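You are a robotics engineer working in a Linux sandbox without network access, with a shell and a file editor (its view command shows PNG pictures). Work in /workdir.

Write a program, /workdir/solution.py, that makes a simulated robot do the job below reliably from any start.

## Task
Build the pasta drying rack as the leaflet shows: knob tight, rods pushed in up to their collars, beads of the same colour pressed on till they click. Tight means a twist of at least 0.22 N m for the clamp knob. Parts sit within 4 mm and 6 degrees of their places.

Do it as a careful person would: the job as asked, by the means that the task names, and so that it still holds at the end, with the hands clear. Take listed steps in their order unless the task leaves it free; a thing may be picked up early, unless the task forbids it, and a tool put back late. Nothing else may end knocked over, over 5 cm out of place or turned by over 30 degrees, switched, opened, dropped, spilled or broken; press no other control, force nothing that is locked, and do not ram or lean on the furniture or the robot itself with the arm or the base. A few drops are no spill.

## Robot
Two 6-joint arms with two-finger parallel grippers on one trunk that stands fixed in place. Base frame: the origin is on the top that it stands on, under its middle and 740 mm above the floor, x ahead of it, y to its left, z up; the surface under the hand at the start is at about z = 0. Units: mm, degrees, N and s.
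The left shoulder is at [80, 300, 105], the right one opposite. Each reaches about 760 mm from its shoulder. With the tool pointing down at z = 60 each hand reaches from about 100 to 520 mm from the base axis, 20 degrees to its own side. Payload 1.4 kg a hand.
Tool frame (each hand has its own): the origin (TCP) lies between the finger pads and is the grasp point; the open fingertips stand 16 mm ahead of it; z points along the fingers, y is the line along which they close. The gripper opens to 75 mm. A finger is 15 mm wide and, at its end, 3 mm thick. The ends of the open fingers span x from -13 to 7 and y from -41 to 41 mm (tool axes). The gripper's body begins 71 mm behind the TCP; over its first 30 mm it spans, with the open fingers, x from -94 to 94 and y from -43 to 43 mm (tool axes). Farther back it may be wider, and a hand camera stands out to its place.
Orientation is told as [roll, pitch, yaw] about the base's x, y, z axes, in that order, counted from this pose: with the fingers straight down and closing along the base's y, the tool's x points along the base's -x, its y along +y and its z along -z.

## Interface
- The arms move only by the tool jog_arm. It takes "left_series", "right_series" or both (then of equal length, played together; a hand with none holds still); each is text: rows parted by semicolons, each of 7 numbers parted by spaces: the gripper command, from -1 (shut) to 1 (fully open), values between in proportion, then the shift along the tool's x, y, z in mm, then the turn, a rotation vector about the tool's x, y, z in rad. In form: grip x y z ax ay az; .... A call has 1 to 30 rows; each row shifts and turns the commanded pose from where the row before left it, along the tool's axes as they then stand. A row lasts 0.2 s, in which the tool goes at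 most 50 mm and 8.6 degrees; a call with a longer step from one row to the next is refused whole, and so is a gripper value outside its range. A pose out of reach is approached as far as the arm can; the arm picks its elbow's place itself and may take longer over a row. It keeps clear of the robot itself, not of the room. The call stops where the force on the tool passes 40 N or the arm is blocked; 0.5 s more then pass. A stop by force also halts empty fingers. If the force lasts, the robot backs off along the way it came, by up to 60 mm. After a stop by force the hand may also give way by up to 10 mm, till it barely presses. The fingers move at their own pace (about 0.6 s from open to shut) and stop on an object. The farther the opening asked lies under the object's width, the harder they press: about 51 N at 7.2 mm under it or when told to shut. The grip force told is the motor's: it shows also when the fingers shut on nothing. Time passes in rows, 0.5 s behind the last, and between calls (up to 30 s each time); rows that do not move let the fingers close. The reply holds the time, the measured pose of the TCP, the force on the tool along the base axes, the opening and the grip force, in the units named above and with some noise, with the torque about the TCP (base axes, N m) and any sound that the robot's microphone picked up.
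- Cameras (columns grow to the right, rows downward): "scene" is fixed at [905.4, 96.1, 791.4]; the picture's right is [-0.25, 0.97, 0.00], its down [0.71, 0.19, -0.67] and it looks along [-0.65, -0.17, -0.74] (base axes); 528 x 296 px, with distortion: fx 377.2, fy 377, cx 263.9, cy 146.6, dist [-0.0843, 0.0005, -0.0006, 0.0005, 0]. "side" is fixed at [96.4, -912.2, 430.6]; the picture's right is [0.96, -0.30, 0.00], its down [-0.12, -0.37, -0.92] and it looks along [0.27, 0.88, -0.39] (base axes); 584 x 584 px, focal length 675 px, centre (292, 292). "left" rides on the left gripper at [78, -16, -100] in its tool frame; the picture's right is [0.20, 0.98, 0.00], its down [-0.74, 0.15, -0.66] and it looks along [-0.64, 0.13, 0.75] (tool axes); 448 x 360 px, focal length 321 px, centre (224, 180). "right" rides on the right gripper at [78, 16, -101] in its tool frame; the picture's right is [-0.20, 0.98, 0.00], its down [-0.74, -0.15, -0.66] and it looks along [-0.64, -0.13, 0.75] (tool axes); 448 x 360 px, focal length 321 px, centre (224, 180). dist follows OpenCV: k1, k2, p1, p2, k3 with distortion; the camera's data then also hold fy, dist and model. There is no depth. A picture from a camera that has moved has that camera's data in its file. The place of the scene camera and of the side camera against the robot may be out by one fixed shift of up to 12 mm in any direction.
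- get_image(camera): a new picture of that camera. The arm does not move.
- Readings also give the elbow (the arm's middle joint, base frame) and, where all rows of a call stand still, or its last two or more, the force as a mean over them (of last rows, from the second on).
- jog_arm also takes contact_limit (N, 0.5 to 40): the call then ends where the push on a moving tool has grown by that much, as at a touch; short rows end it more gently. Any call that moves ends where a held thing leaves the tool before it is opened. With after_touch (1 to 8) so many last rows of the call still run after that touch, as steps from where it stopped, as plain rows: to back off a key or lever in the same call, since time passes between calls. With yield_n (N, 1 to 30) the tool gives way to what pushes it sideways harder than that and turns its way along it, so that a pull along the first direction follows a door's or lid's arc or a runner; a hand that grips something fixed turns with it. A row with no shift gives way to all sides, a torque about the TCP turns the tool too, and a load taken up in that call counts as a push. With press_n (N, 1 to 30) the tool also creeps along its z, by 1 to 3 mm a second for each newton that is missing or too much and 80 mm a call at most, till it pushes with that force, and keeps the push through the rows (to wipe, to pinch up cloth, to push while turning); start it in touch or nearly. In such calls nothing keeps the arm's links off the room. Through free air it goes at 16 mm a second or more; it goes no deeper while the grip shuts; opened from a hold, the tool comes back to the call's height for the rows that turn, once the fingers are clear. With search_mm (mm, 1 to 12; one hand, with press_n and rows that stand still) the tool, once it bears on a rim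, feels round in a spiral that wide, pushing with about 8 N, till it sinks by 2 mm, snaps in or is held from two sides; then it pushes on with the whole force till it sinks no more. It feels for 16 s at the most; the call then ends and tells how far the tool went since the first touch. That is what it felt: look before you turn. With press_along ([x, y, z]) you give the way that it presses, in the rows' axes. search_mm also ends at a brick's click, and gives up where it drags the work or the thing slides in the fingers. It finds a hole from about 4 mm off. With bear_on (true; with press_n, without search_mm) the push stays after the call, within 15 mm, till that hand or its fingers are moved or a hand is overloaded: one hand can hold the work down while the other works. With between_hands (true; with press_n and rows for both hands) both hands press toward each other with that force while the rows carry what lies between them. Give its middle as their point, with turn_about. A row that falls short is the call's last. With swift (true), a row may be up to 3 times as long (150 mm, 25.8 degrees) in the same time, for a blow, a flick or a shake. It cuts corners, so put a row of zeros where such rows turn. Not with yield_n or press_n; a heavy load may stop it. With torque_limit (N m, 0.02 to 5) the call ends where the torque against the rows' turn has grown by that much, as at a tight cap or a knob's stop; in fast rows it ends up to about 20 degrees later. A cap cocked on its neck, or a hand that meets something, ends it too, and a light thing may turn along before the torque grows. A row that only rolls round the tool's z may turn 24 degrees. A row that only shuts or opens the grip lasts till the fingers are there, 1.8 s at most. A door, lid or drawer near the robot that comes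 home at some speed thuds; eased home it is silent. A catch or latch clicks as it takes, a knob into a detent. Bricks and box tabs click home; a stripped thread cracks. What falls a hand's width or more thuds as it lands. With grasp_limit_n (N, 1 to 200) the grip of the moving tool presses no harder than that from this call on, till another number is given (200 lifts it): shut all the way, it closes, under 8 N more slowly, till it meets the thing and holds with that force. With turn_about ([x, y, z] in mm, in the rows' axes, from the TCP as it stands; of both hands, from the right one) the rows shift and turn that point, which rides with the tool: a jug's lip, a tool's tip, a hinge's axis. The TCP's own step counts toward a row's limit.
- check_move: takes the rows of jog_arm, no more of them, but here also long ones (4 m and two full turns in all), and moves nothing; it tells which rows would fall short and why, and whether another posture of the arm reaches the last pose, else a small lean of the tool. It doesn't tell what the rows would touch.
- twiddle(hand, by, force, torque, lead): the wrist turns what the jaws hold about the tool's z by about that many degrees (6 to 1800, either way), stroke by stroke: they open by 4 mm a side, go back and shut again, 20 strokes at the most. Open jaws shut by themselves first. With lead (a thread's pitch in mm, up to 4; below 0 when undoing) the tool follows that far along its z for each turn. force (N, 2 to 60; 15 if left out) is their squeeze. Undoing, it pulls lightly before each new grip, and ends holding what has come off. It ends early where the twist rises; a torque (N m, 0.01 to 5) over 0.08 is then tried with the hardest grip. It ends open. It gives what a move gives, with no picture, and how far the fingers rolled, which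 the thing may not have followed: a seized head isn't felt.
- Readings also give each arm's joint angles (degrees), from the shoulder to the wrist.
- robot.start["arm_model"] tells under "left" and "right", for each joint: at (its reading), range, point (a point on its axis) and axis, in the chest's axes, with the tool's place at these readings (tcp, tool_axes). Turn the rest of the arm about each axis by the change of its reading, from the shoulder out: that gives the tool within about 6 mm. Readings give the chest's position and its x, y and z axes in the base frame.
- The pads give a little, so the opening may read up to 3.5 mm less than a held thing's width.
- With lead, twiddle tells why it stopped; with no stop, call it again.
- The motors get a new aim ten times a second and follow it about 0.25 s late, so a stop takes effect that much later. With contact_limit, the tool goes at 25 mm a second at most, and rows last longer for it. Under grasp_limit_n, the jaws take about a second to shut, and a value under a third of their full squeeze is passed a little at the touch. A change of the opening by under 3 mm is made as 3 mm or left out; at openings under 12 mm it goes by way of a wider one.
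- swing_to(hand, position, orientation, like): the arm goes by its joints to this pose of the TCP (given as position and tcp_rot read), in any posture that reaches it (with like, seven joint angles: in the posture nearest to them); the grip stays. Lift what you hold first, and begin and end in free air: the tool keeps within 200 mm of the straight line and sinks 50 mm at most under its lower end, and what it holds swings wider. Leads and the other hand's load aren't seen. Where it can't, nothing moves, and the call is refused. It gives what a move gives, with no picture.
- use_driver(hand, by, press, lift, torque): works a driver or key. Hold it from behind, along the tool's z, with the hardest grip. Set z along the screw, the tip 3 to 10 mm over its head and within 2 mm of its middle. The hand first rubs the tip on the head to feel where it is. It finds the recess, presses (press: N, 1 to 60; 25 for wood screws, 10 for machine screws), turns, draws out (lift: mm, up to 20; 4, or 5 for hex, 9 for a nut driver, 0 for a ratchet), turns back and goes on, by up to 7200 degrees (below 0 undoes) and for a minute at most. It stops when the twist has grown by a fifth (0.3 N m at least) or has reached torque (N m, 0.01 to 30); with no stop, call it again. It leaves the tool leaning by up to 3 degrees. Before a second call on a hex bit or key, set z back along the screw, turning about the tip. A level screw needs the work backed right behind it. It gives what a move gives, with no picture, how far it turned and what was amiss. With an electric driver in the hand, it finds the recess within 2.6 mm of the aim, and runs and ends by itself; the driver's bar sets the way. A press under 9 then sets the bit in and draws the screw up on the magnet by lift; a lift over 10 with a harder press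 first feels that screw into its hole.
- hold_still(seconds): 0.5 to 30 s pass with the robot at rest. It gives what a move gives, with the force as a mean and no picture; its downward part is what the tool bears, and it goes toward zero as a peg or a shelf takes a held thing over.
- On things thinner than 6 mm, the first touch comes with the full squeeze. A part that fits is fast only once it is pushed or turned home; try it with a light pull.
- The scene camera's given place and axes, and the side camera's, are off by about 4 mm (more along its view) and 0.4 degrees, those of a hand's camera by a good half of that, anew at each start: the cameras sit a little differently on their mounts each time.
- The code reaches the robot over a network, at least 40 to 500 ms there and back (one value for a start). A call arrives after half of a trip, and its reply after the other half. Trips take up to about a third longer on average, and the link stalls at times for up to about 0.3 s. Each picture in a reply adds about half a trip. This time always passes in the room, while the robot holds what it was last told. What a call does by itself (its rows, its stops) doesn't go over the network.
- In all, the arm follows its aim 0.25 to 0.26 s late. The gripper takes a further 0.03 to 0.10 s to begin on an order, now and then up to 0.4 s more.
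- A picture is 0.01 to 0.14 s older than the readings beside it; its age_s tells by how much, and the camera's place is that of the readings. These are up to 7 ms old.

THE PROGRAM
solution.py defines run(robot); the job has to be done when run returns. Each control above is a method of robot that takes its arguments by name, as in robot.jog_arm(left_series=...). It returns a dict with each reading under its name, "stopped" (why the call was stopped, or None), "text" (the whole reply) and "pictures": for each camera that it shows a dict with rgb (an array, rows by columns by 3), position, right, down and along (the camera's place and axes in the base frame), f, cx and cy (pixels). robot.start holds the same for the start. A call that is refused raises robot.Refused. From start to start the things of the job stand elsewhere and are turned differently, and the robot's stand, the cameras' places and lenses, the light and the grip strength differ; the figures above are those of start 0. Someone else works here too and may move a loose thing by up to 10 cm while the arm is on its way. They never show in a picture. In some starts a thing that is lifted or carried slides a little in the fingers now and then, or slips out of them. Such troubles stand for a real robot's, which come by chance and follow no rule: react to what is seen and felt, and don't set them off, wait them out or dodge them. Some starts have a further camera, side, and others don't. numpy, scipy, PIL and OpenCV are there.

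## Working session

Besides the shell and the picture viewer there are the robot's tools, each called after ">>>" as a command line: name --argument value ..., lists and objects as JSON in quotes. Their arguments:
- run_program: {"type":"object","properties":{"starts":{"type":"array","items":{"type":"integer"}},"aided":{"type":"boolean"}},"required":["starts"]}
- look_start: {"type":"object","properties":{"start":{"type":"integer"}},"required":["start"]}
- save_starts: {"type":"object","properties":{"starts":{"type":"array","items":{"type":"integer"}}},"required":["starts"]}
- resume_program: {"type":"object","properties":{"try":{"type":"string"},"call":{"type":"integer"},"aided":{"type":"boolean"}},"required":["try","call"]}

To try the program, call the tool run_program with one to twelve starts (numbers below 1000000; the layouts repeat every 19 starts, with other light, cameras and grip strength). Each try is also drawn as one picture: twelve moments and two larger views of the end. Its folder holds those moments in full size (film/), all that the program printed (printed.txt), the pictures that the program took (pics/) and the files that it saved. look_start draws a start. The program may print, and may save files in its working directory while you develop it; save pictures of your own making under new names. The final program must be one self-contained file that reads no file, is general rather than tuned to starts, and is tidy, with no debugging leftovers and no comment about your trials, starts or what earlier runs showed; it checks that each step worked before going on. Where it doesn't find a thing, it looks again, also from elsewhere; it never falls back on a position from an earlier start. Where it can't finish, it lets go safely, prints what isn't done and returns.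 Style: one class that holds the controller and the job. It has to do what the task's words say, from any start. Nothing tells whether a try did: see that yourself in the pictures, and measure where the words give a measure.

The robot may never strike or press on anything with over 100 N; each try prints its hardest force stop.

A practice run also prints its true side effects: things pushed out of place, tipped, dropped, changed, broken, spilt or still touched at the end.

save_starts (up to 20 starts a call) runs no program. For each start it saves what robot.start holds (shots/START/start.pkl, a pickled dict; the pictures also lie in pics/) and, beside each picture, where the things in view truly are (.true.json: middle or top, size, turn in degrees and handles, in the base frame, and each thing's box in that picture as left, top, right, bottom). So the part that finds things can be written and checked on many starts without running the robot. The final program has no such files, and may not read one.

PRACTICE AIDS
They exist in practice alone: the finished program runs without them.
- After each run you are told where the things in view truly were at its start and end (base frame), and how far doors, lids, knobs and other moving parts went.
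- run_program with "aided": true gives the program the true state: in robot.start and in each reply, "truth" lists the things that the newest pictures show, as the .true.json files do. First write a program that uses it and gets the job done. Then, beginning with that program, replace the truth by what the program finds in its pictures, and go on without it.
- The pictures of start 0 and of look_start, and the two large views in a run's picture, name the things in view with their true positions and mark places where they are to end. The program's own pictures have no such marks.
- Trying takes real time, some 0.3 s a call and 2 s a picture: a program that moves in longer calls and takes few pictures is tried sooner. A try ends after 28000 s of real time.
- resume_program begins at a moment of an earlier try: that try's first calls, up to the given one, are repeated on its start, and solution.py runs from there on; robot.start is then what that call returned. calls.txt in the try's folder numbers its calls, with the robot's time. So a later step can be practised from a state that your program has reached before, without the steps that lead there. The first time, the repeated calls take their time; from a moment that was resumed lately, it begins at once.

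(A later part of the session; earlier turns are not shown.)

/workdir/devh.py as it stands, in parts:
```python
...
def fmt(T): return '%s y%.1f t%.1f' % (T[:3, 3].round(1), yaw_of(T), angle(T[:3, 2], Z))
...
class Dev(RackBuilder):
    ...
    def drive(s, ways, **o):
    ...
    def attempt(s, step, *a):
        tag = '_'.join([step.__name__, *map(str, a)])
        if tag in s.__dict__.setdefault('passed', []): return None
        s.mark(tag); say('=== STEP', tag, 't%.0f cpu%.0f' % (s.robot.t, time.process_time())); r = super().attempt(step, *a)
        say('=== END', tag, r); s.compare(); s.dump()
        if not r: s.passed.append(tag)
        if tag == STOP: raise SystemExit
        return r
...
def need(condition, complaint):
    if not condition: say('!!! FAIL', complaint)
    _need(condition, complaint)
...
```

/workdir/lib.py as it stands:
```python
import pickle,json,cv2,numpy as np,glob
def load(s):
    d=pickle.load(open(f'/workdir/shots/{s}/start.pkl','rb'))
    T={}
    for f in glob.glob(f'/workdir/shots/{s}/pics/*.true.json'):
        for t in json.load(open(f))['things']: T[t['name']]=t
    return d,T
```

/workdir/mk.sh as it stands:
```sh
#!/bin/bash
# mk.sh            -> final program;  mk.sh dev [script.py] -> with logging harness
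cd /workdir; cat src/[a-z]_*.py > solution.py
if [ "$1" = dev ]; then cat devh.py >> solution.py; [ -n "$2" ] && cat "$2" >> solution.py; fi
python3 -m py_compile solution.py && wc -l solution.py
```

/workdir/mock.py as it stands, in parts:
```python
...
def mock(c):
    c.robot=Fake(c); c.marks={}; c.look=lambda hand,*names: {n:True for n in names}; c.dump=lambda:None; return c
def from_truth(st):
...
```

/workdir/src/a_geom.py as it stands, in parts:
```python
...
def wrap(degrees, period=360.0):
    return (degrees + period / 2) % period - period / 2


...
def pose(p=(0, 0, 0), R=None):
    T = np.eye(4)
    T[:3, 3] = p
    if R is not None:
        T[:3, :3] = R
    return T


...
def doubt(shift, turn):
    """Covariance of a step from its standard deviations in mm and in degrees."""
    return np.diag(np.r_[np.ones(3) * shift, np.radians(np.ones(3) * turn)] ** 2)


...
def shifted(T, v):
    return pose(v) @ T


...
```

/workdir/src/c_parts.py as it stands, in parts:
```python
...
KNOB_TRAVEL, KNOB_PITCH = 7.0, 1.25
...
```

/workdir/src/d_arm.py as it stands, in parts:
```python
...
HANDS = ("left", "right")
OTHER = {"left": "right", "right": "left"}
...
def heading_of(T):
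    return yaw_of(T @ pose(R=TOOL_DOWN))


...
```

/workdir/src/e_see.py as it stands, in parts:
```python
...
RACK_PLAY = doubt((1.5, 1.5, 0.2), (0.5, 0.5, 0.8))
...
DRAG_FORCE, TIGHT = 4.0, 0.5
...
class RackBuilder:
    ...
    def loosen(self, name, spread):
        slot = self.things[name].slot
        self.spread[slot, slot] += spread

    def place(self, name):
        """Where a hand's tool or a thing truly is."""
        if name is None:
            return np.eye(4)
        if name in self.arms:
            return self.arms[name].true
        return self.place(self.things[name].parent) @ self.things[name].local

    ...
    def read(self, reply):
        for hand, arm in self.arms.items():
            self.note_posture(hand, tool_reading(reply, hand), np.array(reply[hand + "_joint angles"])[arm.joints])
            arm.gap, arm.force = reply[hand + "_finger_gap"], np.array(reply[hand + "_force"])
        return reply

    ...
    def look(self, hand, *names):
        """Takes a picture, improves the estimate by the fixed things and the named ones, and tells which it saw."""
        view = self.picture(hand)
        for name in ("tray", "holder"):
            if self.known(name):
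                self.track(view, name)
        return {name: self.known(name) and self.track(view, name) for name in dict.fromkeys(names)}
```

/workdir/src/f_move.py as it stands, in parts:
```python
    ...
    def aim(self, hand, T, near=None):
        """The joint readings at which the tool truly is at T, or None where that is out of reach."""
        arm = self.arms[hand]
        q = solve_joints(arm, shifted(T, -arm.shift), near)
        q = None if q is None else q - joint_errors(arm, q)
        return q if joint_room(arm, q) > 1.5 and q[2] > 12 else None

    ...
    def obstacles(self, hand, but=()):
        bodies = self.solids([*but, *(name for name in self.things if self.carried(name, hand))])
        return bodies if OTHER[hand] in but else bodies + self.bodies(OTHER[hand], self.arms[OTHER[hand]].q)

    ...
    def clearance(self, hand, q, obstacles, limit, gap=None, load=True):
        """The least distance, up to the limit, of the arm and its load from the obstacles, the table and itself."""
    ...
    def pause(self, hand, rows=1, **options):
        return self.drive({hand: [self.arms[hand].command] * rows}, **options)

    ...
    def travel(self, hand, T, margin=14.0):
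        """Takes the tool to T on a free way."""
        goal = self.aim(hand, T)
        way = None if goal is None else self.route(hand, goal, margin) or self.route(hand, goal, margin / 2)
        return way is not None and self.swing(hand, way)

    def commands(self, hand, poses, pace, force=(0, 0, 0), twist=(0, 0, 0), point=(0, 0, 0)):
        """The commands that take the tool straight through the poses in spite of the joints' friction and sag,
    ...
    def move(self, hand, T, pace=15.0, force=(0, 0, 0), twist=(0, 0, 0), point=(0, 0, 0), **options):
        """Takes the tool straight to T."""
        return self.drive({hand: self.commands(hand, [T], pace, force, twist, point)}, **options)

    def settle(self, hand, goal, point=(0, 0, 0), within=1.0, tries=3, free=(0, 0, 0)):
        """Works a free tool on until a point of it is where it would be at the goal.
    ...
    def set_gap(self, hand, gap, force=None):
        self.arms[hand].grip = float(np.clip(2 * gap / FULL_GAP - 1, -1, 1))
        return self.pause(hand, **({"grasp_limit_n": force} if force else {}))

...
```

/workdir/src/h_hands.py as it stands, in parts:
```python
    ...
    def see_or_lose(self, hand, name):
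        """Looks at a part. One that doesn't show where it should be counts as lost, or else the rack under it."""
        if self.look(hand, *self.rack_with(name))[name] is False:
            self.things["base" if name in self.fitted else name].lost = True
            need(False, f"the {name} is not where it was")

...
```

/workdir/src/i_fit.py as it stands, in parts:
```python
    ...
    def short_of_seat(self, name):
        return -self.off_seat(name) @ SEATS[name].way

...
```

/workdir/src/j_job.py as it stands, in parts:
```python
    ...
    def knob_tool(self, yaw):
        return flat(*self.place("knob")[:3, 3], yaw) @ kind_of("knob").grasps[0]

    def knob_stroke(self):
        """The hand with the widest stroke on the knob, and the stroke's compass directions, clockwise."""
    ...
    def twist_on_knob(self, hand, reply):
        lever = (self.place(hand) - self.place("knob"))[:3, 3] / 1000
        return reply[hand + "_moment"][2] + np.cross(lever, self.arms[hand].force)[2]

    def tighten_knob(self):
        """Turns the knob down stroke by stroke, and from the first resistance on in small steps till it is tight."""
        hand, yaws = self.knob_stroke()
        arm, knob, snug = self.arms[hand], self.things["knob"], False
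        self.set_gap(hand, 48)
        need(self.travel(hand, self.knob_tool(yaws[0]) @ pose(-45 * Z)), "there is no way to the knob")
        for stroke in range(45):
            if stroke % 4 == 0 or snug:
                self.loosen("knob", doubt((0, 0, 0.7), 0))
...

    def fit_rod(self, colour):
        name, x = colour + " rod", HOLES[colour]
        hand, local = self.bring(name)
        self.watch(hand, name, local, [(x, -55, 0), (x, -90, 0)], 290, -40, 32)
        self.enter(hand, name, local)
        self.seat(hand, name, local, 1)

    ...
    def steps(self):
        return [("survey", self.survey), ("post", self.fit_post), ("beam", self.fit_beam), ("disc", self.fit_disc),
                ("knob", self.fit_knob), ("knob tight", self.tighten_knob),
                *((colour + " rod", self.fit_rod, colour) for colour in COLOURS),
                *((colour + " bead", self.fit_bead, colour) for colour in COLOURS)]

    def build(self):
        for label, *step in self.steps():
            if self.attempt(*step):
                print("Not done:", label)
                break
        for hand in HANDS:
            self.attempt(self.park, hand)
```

```bash
cd /workdir && cat > t34.py <<'E'
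from mock import *
import off
for st in map(int,sys.argv[1:]):
    c=from_truth(st); t=time.process_time(); g=Dev.attempt.__globals__; g['LOG']=open('v/mock%d.txt'%st,'w')
    print('---',st,fmt(c.place('base')))
    try: c.build()
    except Exception: print(traceback.format_exc()[-600:])
    print(st,'calls',c.robot.n,'t %.0f'%c.robot.t,'cpu %.0f'%(time.process_time()-t),fmt(c.place('base')),len(c.fitted))
E
timeout 550 python3 t34.py 5 0; grep -E "STEP|FAIL" v/mock5.txt
```

```text
--- 5 [312. -37.   0.] y7.0 t0.0
Trouble: there is no way to the knob
Trouble: there is no way to the knob
Trouble: there is no way to the knob
Trouble: there is no way to the knob
Trouble: there is no way to the knob
Trouble: there is no way to the knob
Not done: knob tight
5 calls 84 t 139 cpu 6 [312. -37.   0.] y7.0 t0.0 4
--- 0 [394. -35.   0.] y91.0 t0.0
Trouble: there is no way to the knob
Trouble: there is no way to the knob
Trouble: there is no way to the knob
Trouble: there is no way to the knob
Trouble: there is no way to the knob
Trouble: there is no way to the knob
Not done: knob tight
0 calls 110 t 203 cpu 22 [369.6 -70.   -0. ] y3.9 t0.0 4
=== STEP fit_post t0 cpu1
=== STEP fit_beam t26 cpu2
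=== STEP fit_disc t62 cpu4
=== STEP fit_knob t95 cpu6
=== STEP tighten_knob t124 cpu7
!!! FAIL there is no way to the knob
!!! FAIL there is no way to the knob
!!! FAIL there is no way to the knob
!!! FAIL there is no way to the knob
!!! FAIL there is no way to the knob
!!! FAIL there is no way to the knob
=== STEP park_left t133 cpu7
=== STEP park_right t136 cpu7
```

```bash
cd /workdir && cat > t35.py <<'E'
from mock import *
c=from_truth(5); g=Dev.attempt.__globals__; g['LOG']=open('v/mock.txt','w')
for s in c.steps()[1:5]: c.attempt(*s[1:])
hand,yaws=c.knob_stroke(); print(hand,np.round(yaws))
for h in HANDS: print(h,fmt(c.place(h)),c.arms[h].q)
for y in yaws:
    T=c.knob_tool(y)@pose(-45*Z); q=c.aim(hand,T); print(round(y),q, None if q is None else (c.clearance(hand,q,c.obstacles(hand),20),c.clearance(hand,q,c.obstacles(hand,[OTHER[hand]]),20)))
E
python3 t35.py; sed -n 1,60p ex15.py
```

```text
left [   2.   -8.  -18.  -28.  -38.  -48.  -58.  -68.  -78.  -88.  -98. -108.]
left [290.8  -4.9 229.6] y128.0 t150.1 [52.77  9.43 72.03 67.69 89.51  0.88]
right [ 285.5 -153.4  263. ] y-98.3 t145.0 [ 22.44  -7.07  80.8   85.99  60.37 -54.2 ]
2 None None
-8 [ 63.39  20.32  54.04  83.   118.04  49.94] (np.float64(18.429185103585212), 20.0)
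-18 [ 61.77  15.09  61.87  75.26 113.23  38.18] (20.0, 20.0)
-28 [ 59.73  11.31  67.27  69.68 107.4   26.93] (20.0, 20.0)
-38 [ 57.35   8.83  70.71  66.04 100.78  16.12] (20.0, 20.0)
-48 [54.73  7.58 72.41 64.23 93.68  5.6 ] (20.0, 20.0)
-58 [52.04  7.55 72.45 64.19 86.4  -4.81] (20.0, 20.0)
-68 [ 49.42   8.74  70.84  65.91  79.28 -15.32] (20.0, 20.0)
-78 [ 47.02  11.16  67.48  69.46  72.63 -26.12] (20.0, 20.0)
-88 [ 44.96  14.87  62.18  74.94  66.76 -37.35] (20.0, 20.0)
-98 [ 43.32  20.03  54.49  82.57  61.9  -49.08] (20.0, 20.0)
-108 None None
RESUME='/workdir/runs/023_start5/ck_stroke18.pkl'
def script(c):
    hand='left'; a=c.arms[hand]
    def rel(): say('YAW %.2f'%yaw_of(a.reading)); c.truth('knob','rack base','beam')
    c.look('right','post','beam'); c.set_gap(hand,46)
    axis=c.place('post')@pose((0,0,168)); b=bearing(a,axis[:3,3])
    def tool(turn): return flat(*axis[:3,3],b+turn)@KINDS['knob'].grasps[0]
    for limit in (0.35,0.35,0.5,0.7,1.0,1.5):
        c.drive({hand:c.commands(hand,[tool(t) for t in np.linspace(wrap(yaw_of(c.place(hand)@pose(R=TOOL_DOWN))-b),45,8)],45)})
        c.settle(hand,tool(45)); c.set_gap(hand,0); say('twist',limit)
        r=c.drive({hand:c.commands(hand,[tool(t) for t in range(35,-56,-10)],30,-3*Z)},torque_limit=limit); rel()
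        c.mark('lim%g'%limit)
        c.set_gap(hand,46); rel()
```

```bash
cd /workdir && python3 - <<'E'
s=open('src/j_job.py').read()
old=s[s.index("    def tighten_knob(self):"):s.index("    def fit_rod(self, colour):")]
new='''    def swivel(self, hand, yaw, pace=45.0, force=(0, 0, 0), **options):
        """Turns the tool about the knob's axis to a compass direction."""
        turns = yaw + np.linspace(wrap(heading_of(self.place(hand)) - yaw), 0, 12)
        return self.drive({hand: self.commands(hand, [self.knob_tool(turn) for turn in turns], pace, force)}, **options)

    def wring(self, hand, yaws):
        """Turns the knob on in small steps, through one stroke at the most. Tells whether it is tight."""
        for yaw in np.arange(yaws[0] - 4, yaws[-1], -4):
            reply = self.move(hand, self.knob_tool(yaw), 20, -5 * Z)
            if self.twist_on_knob(hand, reply) > TIGHT and self.twist_on_knob(hand, self.pause(hand, 3)) > TIGHT:
                return True
        return False

    def tighten_knob(self):
        """Turns the knob down stroke by stroke, and from the first resistance on in small steps till it is tight."""
        hand, yaws = self.knob_stroke()
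        knob, middle, snug, tight = self.things["knob"], np.mean(yaws), False, False
        self.set_gap(hand, 48)
        need(self.travel(hand, self.knob_tool(middle) @ pose(-40 * Z)), "there is no way to the knob")
        for stroke in range(45):
            if stroke % 4 == 0 or snug:
                self.loosen("knob", doubt((0, 0, 0.7), 0))
                self.look(OTHER[hand], "post", "beam", "knob")
                self.see_or_lose(hand, "knob")
            if stroke == 0:
                self.move(hand, self.knob_tool(middle), 10)
            self.swivel(hand, yaws[0])
            self.settle(hand, self.knob_tool(yaws[0]), within=1.5, tries=1)
            self.set_gap(hand, 0)
            if snug:
                tight = self.wring(hand, yaws)
            else:
                snug = not self.swivel(hand, yaws[-1], 40, -3 * Z * (stroke < 5), torque_limit=0.3)["done"]
            sunk = wrap(yaws[0] - heading_of(self.place(hand))) / 360 * KNOB_PITCH
            knob.local = shifted(knob.local, -min(sunk, max(self.short_of_seat("knob"), 0)) * Z)
            if snug:
                self.move(hand, self.place(hand))
            self.set_gap(hand, 48)
            if tight:
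                break
        self.swivel(hand, middle)
        self.move(hand, self.place(hand) @ pose(-40 * Z), 10)
        need(tight, "the knob does not get tight")
        self.loosen("beam", RACK_PLAY)
        for eye in HANDS:
            self.look(eye, "base", "post", "beam", "knob")
        need(self.short_of_seat("knob") < 3, "the knob is stuck above the disc")

'''
s=s.replace(old,new)
open('src/j_job.py','w').write(s)
E
timeout 550 python3 t34.py 5 0; grep -E "STEP|FAIL" v/mock5.txt
```

```text
--- 5 [312. -37.   0.] y7.0 t0.0
5 calls 389 t 683 cpu 19 [312. -37.   0.] y7.0 t0.0 12
--- 0 [394. -35.   0.] y91.0 t0.0
0 calls 421 t 759 cpu 38 [369.8 -69.9   0. ] y3.9 t0.0 12
=== STEP fit_post t0 cpu1
=== STEP fit_beam t26 cpu2
=== STEP fit_disc t62 cpu4
=== STEP fit_knob t95 cpu7
=== STEP tighten_knob t124 cpu7
=== STEP fit_rod_blue t378 cpu9
=== STEP fit_rod_green t411 cpu11
=== STEP fit_rod_yellow t445 cpu12
=== STEP fit_rod_red t478 cpu13
=== STEP fit_bead_blue t511 cpu14
=== STEP fit_bead_green t551 cpu16
=== STEP fit_bead_yellow t594 cpu17
=== STEP fit_bead_red t635 cpu19
=== STEP park_left t675 cpu20
=== STEP park_right t679 cpu20
```

```bash
cd /workdir && ./mk.sh dev && (nohup python3 t34.py 1 2 3 4 6 7 8 9 10 11 12 13 14 15 16 17 18 > v/mockall.txt 2>&1 &)
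```

```text
2058 solution.py
```

>>> run_program --starts '[5]' --aided true

```text
start 5: the program ran to its end; ended at 1268 s after 721 calls; force stops 0; side effects: pr rod blue is still touched; picture: runs/030_start5/film.png
truly, at the start (base frame, mm): pasta rack base middle [312.0, -37.0, 15.0], turned -83.0 degrees; pasta rack post middle [413.0, 276.0, 95.0], turned -90.0 degrees; pasta rack beam middle [332.0, 112.0, 29.0], turned -90.0 degrees; clamp disc middle [358.0, 276.0, 22.0], turned -90.0 degrees; red drying rod middle [316.0, -284.0, 29.0], turned 2.0 degrees; yellow drying rod middle [366.0, -283.0, 29.0], turned 2.0 degrees; green drying rod middle [416.0, -281.0, 29.0], turned 2.0 degrees; blue drying rod middle [266.0, -286.0, 29.0], turned 2.0 degrees; clamp knob middle [349.0, 204.0, 31.0], turned -55.0 degrees; red end bead middle [248.0, 202.0, 26.0], turned 159.0 degrees; yellow end bead middle [303.0, 202.0, 26.0], turned 159.0 degrees; green end bead middle [248.0, 277.0, 26.0], turned 159.0 degrees; blue end bead middle [303.0, 277.0, 26.0], turned 159.0 degrees; rod holder middle [340.0, -284.0, 15.0], turned -88.0 degrees; pasta rack parts holder middle [332.0, 192.0, 9.0], turned -90.0 degrees; pasta drying rack leaflet middle [565.0, -40.0, 133.0], turned -90.0 degrees
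truly, at the end (base frame, mm): pasta rack base middle [319.0, -246.0, 30.0], turned 180.0 degrees; pasta rack post middle [339.0, -244.0, 112.0], turned 179.0 degrees; pasta rack beam middle [352.0, -242.0, 163.0], turned 179.0 degrees; clamp disc middle [356.0, -242.0, 181.0], turned 109.0 degrees; red drying rod middle [231.0, -462.0, 29.0], turned -12.0 degrees; yellow drying rod middle [279.0, -474.0, 29.0], turned -12.0 degrees; green drying rod middle [327.0, -485.0, 29.0], turned -12.0 degrees; blue drying rod middle [290.0, -326.0, 184.0], turned -30.0 degrees; clamp knob middle [362.0, -241.0, 201.0], turned 88.0 degrees; red end bead middle [248.0, 202.0, 26.0], turned 159.0 degrees; yellow end bead middle [303.0, 202.0, 26.0], turned 159.0 degrees; green end bead middle [248.0, 277.0, 26.0], turned 159.0 degrees; blue end bead middle [303.0, 277.0, 26.0], turned 159.0 degrees; rod holder middle [254.0, -468.0, 15.0], turned -102.0 degrees; pasta rack parts holder middle [332.0, 192.0, 9.0], turned -90.0 degrees; pasta drying rack leaflet middle [565.0, -40.0, 133.0], turned -90.0 degrees
Trouble: the blue rod found no way in
Trouble: the blue rod found no way in
Trouble: the beam is not where it was
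Trouble: the beam is not where it was
Trouble: the beam is not where it was
Trouble: the beam is not where it was
Not done: blue rod
calls 721 pics 241 cpu 79
```

View /workdir/runs/030_start5/film.png

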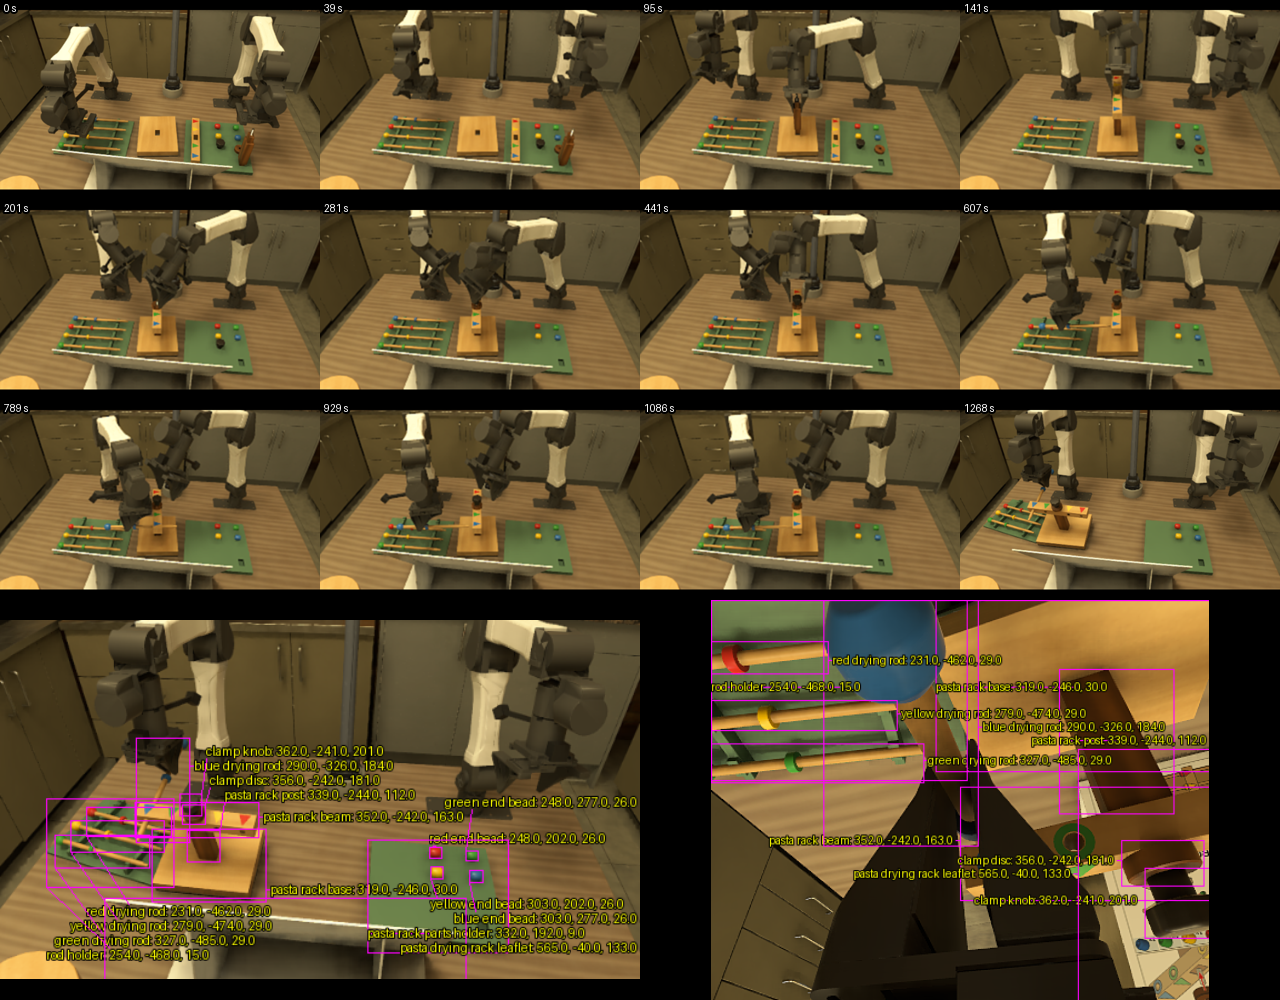

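```bash
cd /workdir; cat v/mockall.txt; grep -E "===|FAIL|TRUTH" runs/030_start5/log.txt | grep -v CHECK | cut -c1-420
```

```text
--- 1 [310. -75.   0.] y-15.0 t0.0
1 calls 378 t 679 cpu 23 [310.  -75.    0.1] y-15.0 t0.0 12
--- 2 [220. -96.   0.] y-1.0 t0.0
Trouble: the left hand found no way back
Trouble: the left hand found no way back
Trouble: the left hand found no way back
Trouble: the left hand found no way back
Trouble: the left hand found no way back
Trouble: the left hand found no way back
Not done: red rod
Trouble: the left hand found no way back
Trouble: the left hand found no way back
Trouble: the left hand found no way back
2 calls 291 t 536 cpu 50 [290.5 -50.2   0. ] y-3.0 t0.0 7
--- 3 [222.   3.   0.] y-1.0 t0.0
Trouble: no hand can move the green bead
Trouble: no hand can move the green bead
Trouble: no hand can move the green bead
Trouble: no hand can move the green bead
Trouble: no hand can move the green bead
Trouble: no hand can move the green bead
Not done: green bead
3 calls 308 t 565 cpu 24 [248.7  11.5   0. ] y4.0 t0.0 9
--- 4 [232. -33.   0.] y4.0 t0.0
4 calls 364 t 675 cpu 23 [232.  -33.    0.1] y4.0 t0.0 12
--- 6 [387.  -1.   0.] y-3.0 t0.0
6 calls 392 t 658 cpu 17 [387.  -1.   0.] y-3.0 t0.0 12
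--- 7 [365.  19.   0.] y-6.0 t0.0
7 calls 395 t 681 cpu 17 [365.  19.   0.] y-6.0 t0.0 12
--- 8 [304. -96.   0.] y2.0 t0.0
Trouble: the left hand found no way back
Trouble: the left hand found no way back
Trouble: the left hand found no way back
Trouble: the left hand found no way back
Trouble: the left hand found no way back
Trouble: the left hand found no way back
Not done: red rod
Trouble: the left hand found no way back
Trouble: the left hand found no way back
Trouble: the left hand found no way back
Trouble: the left hand found no way back
Trouble: the left hand found no way back
Trouble: the left hand found no way back
Trouble: the right hand found no way back
Trouble: the right hand found no way back
Trouble: the right hand found no way back
Trouble: the right hand found no way back
Trouble: the right hand found no way back
Trouble: the right hand found no way back
8 calls 284 t 540 cpu 30 [304. -96.  -0.] y2.0 t0.0 7
--- 9 [246. -32.   0.] y-173.0 t0.0
9 calls 381 t 704 cpu 20 [246.1 -32.    0. ] y7.0 t0.0 12
--- 10 [278.  11.   0.] y9.0 t0.0
10 calls 372 t 669 cpu 16 [278.  11.   0.] y9.0 t0.0 12
--- 11 [370. -91.   0.] y5.0 t0.0
11 calls 399 t 718 cpu 20 [370. -91.   0.] y5.0 t0.0 12
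--- 12 [348. -32.   0.] y4.0 t0.0
12 calls 398 t 688 cpu 17 [348. -32.  -0.] y4.0 t0.0 12
--- 13 [305. -79.   0.] y0.0 t0.0
13 calls 373 t 673 cpu 18 [305. -79.   0.] y-0.0 t0.0 12
--- 14 [ 371. -100.    0.] y-6.0 t0.0
Trouble: no hand can move the blue rod
Trouble: no hand can move the blue rod
Trouble: no hand can move the blue rod
Trouble: no hand can move the blue rod
Trouble: no hand can move the blue rod
Trouble: no hand can move the blue rod
Not done: blue rod
14 calls 208 t 394 cpu 11 [ 371. -100.   -0.] y-6.0 t0.0 4
--- 15 [273. -34.   0.] y-166.0 t0.0
15 calls 395 t 692 cpu 19 [273. -34.   0.] y14.0 t0.0 12
--- 16 [222. -88.   0.] y4.0 t0.0
16 calls 378 t 681 cpu 26 [311.5 -69.1   0. ] y-3.0 t0.0 12
--- 17 [284.  12.   0.] y3.0 t0.0
17 calls 369 t 662 cpu 18 [284.  12.   0.] y3.0 t0.0 12
--- 18 [284. -92.   0.] y166.0 t0.0
18 calls 387 t 696 cpu 32 [311.1 -68.5   0. ] y-2.5 t0.0 12
=== STEP survey t0 cpu1
=== END survey None
      TRUTH base [312 -37  15] y-83 t0 e[0 0 2]@30 | post [413 276  95] y-90 t0 e[ 0  3 -1]@30 | beam [332 112  29] y-90 t0 e[-1  0  0]@30 | disc [358 276  22] y-90 t0 e[-1  1  0]@30 | red rod [ 316 -284   29] y2 t90 e[ 0 -1  0]@30 | yellow rod [ 366 -283   29] y2 t90 e[0 0 0]@30 | green rod [ 416 -281   29] y2 t90 e[ 0 -1  0]@30 | blue rod [ 266 -286   29] y2 t90 e[0 0 0]@30 | knob [349 204  31] y-55 t0 e[-2  0  0]@
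=== STEP fit_post t55 cpu31
=== END fit_post None
      TRUTH base [312 -37  15] y-83 t0 e[2 1 2]@58 | post [313 -36  99] y-83 t0 e[1 0 0]@58 | beam [332 112  29] y-90 t0 e[1 1 0]@58 | disc [358 276  22] y-90 t0 e[1 2 0]@58 | red rod [ 316 -284   29] y2 t90 e[ 0 -1  0]@58 | yellow rod [ 366 -283   29] y2 t90 e[ 0 -1  0]@58 | green rod [ 416 -281   29] y2 t90 e[ 0 -1  0]@58 | blue rod [ 266 -286   29] y2 t90 e[0 0 0]@58 | knob [349 204  31] y-55 t0 e[0 1 0]@58 | red 
=== STEP fit_beam t116 cpu34
=== END fit_beam None
      TRUTH base [312 -37  15] y-83 t0 e[2 1 2]@92 | post [313 -37  99] y-84 t0 e[1 1 0]@92 | beam [312 -37 151] y-84 t0 e[2 1 0]@92 | disc [358 276  22] y-90 t0 e[1 1 0]@92 | red rod [ 316 -284   29] y2 t90 e[ 0 -1  0]@92 | yellow rod [ 366 -283   29] y2 t90 e[ 0 -1  0]@92 | green rod [ 416 -281   29] y2 t90 e[ 0 -1  0]@92 | blue rod [ 266 -286   29] y2 t90 e[0 0 0]@92 | knob [349 204  31] y-55 t0 e[0 0 0]@92 | red 
=== STEP fit_disc t164 cpu36
=== END fit_disc None
      TRUTH base [312 -37  15] y-83 t0 e[2 1 2]@120 | post [313 -37  99] y-84 t0 e[1 1 0]@120 | beam [312 -36 151] y-84 t0 e[2 0 0]@120 | disc [313 -37 170] y-144 t0 e[1 1 0]@120 | red rod [ 316 -284   29] y2 t90 e[ 0 -1  0]@120 | yellow rod [ 366 -283   29] y2 t90 e[-1 -1  0]@120 | green rod [ 416 -281   29] y2 t90 e[ 0 -1  0]@120 | blue rod [ 266 -286   29] y2 t90 e[0 0 0]@120 | knob [349 204  31] y-55 t0 e[0 0 0]@
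=== STEP fit_knob t206 cpu39
=== END fit_knob None
      TRUTH base [312 -37  15] y-83 t0 e[2 1 2]@143 | post [313 -37  99] y-84 t0 e[1 1 0]@143 | beam [312 -36 151] y-84 t0 e[3 0 0]@143 | disc [313 -36 170] y-144 t0 e[2 0 0]@143 | red rod [ 316 -284   29] y2 t90 e[-1 -1  0]@143 | yellow rod [ 366 -283   29] y2 t90 e[-1 -1  0]@143 | green rod [ 416 -281   29] y2 t90 e[-1 -1  0]@143 | blue rod [ 266 -286   29] y2 t90 e[0 0 0]@143 | knob [313 -37 198] y-94 t0 e[2 1 0]@
=== STEP tighten_knob t242 cpu41
=== END tighten_knob None
      TRUTH base [313 -37  15] y-83 t0 e[1 1 2]@285 | post [312 -37  99] y-84 t0 e[2 1 0]@285 | beam [312 -37 151] y-86 t0 e[3 1 0]@285 | disc [313 -37 170] y-155 t0 e[2 1 0]@285 | red rod [ 316 -284   29] y2 t90 e[-1 -1  0]@285 | yellow rod [ 366 -283   29] y2 t90 e[-1 -1  0]@285 | green rod [ 416 -281   29] y2 t90 e[-1 -1  0]@285 | blue rod [ 266 -286   29] y2 t90 e[0 0 0]@285 | knob [312 -37 191] y-177 t0 e[3 2 0]
=== STEP fit_rod_blue t547 cpu45
!!! FAIL the blue rod found no way in
=== RECOVER NoneType: None
      TRUTH base [313 -36  15] y-83 t0 e[ 0 -1  2]@421 | post [313 -36  99] y-83 t0 e[ 1 -1 -1]@421 | beam [313 -36 151] y-83 t0 e[ 4 -1 -1]@421 | disc [313 -36 170] y-153 t0 e[ 2 -1  0]@421 | red rod [ 316 -284   29] y2 t90 e[ 0 -1  0]@421 | yellow rod [ 366 -283   29] y2 t90 e[ 0 -1  0]@421 | green rod [ 416 -281   29] y2 t90 e[ 0 -1  0]@421 | blue rod [ 421 -167  151] y-146 t90 e[ 1 -1 -1]@421 | knob [313 -36 191]
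!!! FAIL the blue rod found no way in
=== RECOVER NoneType: None
      TRUTH base [313 -36  15] y-83 t0 e[ 1 -1  2]@558 | post [313 -37  99] y-83 t0 e[ 2  0 -1]@558 | beam [313 -36 151] y-82 t0 e[ 1 -1  0]@558 | disc [313 -37 170] y-152 t0 e[2 0 0]@558 | red rod [ 316 -284   29] y2 t90 e[ 0 -1  0]@558 | yellow rod [ 366 -283   29] y2 t90 e[ 0 -1  0]@558 | green rod [ 416 -281   29] y2 t90 e[ 0 -1  0]@558 | blue rod [ 419 -167  155] y175 t90 e[ 2 -1 -1]@558 | knob [313 -37 191] y-1
!!! FAIL the beam is not where it was
=== RECOVER NoneType: None
      TRUTH base [327 -72  15] y-88 t0 e[-13  35   2]@682 | post [328 -75  99] y-88 t2 e[-13  38  -1]@682 | beam [328 -77 151] y-87 t2 e[-13  39  -1]@682 | disc [328 -78 170] y-158 t2 e[-13  41   0]@682 | red rod [ 316 -287   29] y2 t90 e[0 2 0]@682 | yellow rod [ 366 -286   29] y2 t90 e[0 2 0]@682 | green rod [ 416 -284   29] y2 t90 e[0 2 0]@682 | blue rod [ 420 -117  151] y-172 t90 e[ 1 -6  3]@682 | knob [328 -79 1
!!! FAIL the beam is not where it was
=== RECOVER NoneType: None
      TRUTH base [ 338 -132   15] y-96 t0 e[-5 55  2]@701 | post [ 337 -135   99] y-96 t3 e[-3 58 -1]@701 | beam [ 335 -137  151] y-96 t3 e[-1 59 -1]@701 | disc [ 335 -138  170] y-166 t3 e[-1 61  0]@701 | red rod [ 300 -345   29] y-6 t90 e[16 60  0]@701 | yellow rod [ 350 -350   29] y-6 t90 e[16 66  0]@701 | green rod [ 399 -356   29] y-6 t90 e[17 74  0]@701 | blue rod [ 420 -199  153] y180 t90 e[ 1 -6  3]@701 | knob
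!!! FAIL the beam is not where it was
=== RECOVER NoneType: None
      TRUTH base [ 343 -183   15] y-101 t0 e[-3 47  2]@710 | post [ 342 -186   99] y-101 t2 e[-2 50 -1]@710 | beam [ 342 -188  151] y-101 t2 e[-1 51 -1]@710 | disc [ 341 -189  170] y-171 t2 e[ 0 53  0]@710 | red rod [ 286 -391   29] y-11 t90 e[ 30 106   0]@710 | yellow rod [ 335 -401   29] y-12 t90 e[ 31 117   0]@710 | green rod [ 383 -412   29] y-12 t90 e[ 33 130   0]@710 | blue rod [ 419 -263  152] y172 t90 e[ 0 -5
!!! FAIL the beam is not where it was
=== END fit_rod_blue the beam is not where it was
      TRUTH base [ 344 -228   15] y-107 t0 e[ 1 41  2]@719 | post [ 343 -231   99] y-107 t2 e[ 2 44 -1]@719 | beam [ 342 -233  151] y-106 t2 e[ 4 45 -1]@719 | disc [ 341 -234  170] y-176 t2 e[ 5 47  0]@719 | red rod [ 270 -429   29] y-17 t90 e[ 46 144   0]@719 | yellow rod [ 318 -444   29] y-17 t90 e[ 48 160   0]@719 | green rod [ 364 -459   29] y-16 t90 e[ 52 177   0]@719 | blue rod [ 411 -318  152] y168 t90 e[ 0 -6
=== STEP park_left t1257 cpu78
=== END park_left None
      TRUTH base [ 344 -228   15] y-107 t0 e[ 1 41  2]@720 | post [ 343 -231   99] y-107 t2 e[ 2 44 -1]@720 | beam [ 342 -233  151] y-106 t2 e[ 4 45 -1]@720 | disc [ 342 -233  170] y-176 t2 e[ 4 46  0]@720 | red rod [ 270 -429   29] y-17 t90 e[ 46 144   0]@720 | yellow rod [ 318 -445   29] y-17 t90 e[ 48 161   0]@720 | green rod [ 364 -459   29] y-16 t90 e[ 52 177   0]@720 | blue rod [ 411 -318  152] y167 t90 e[-1 -6
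=== STEP park_right t1262 cpu79
=== END park_right None
      TRUTH base [ 319 -246   30] y180 t12 e[ 26  59 -13]@721 | post [ 339 -244  112] y180 t14 e[  6  57 -14]@721 | beam [ 352 -242  163] y179 t14 e[ -6  54 -13]@721 | disc [ 356 -242  181] y109 t14 e[-10  55 -11]@721 | red rod [ 231 -462   29] y-12 t90 e[ 85 177   0]@721 | yellow rod [ 279 -474   29] y-12 t90 e[ 87 190   0]@721 | green rod [ 327 -485   29] y-12 t90 e[ 89 203   0]@721 | blue rod [ 290 -326  183] y-30
```

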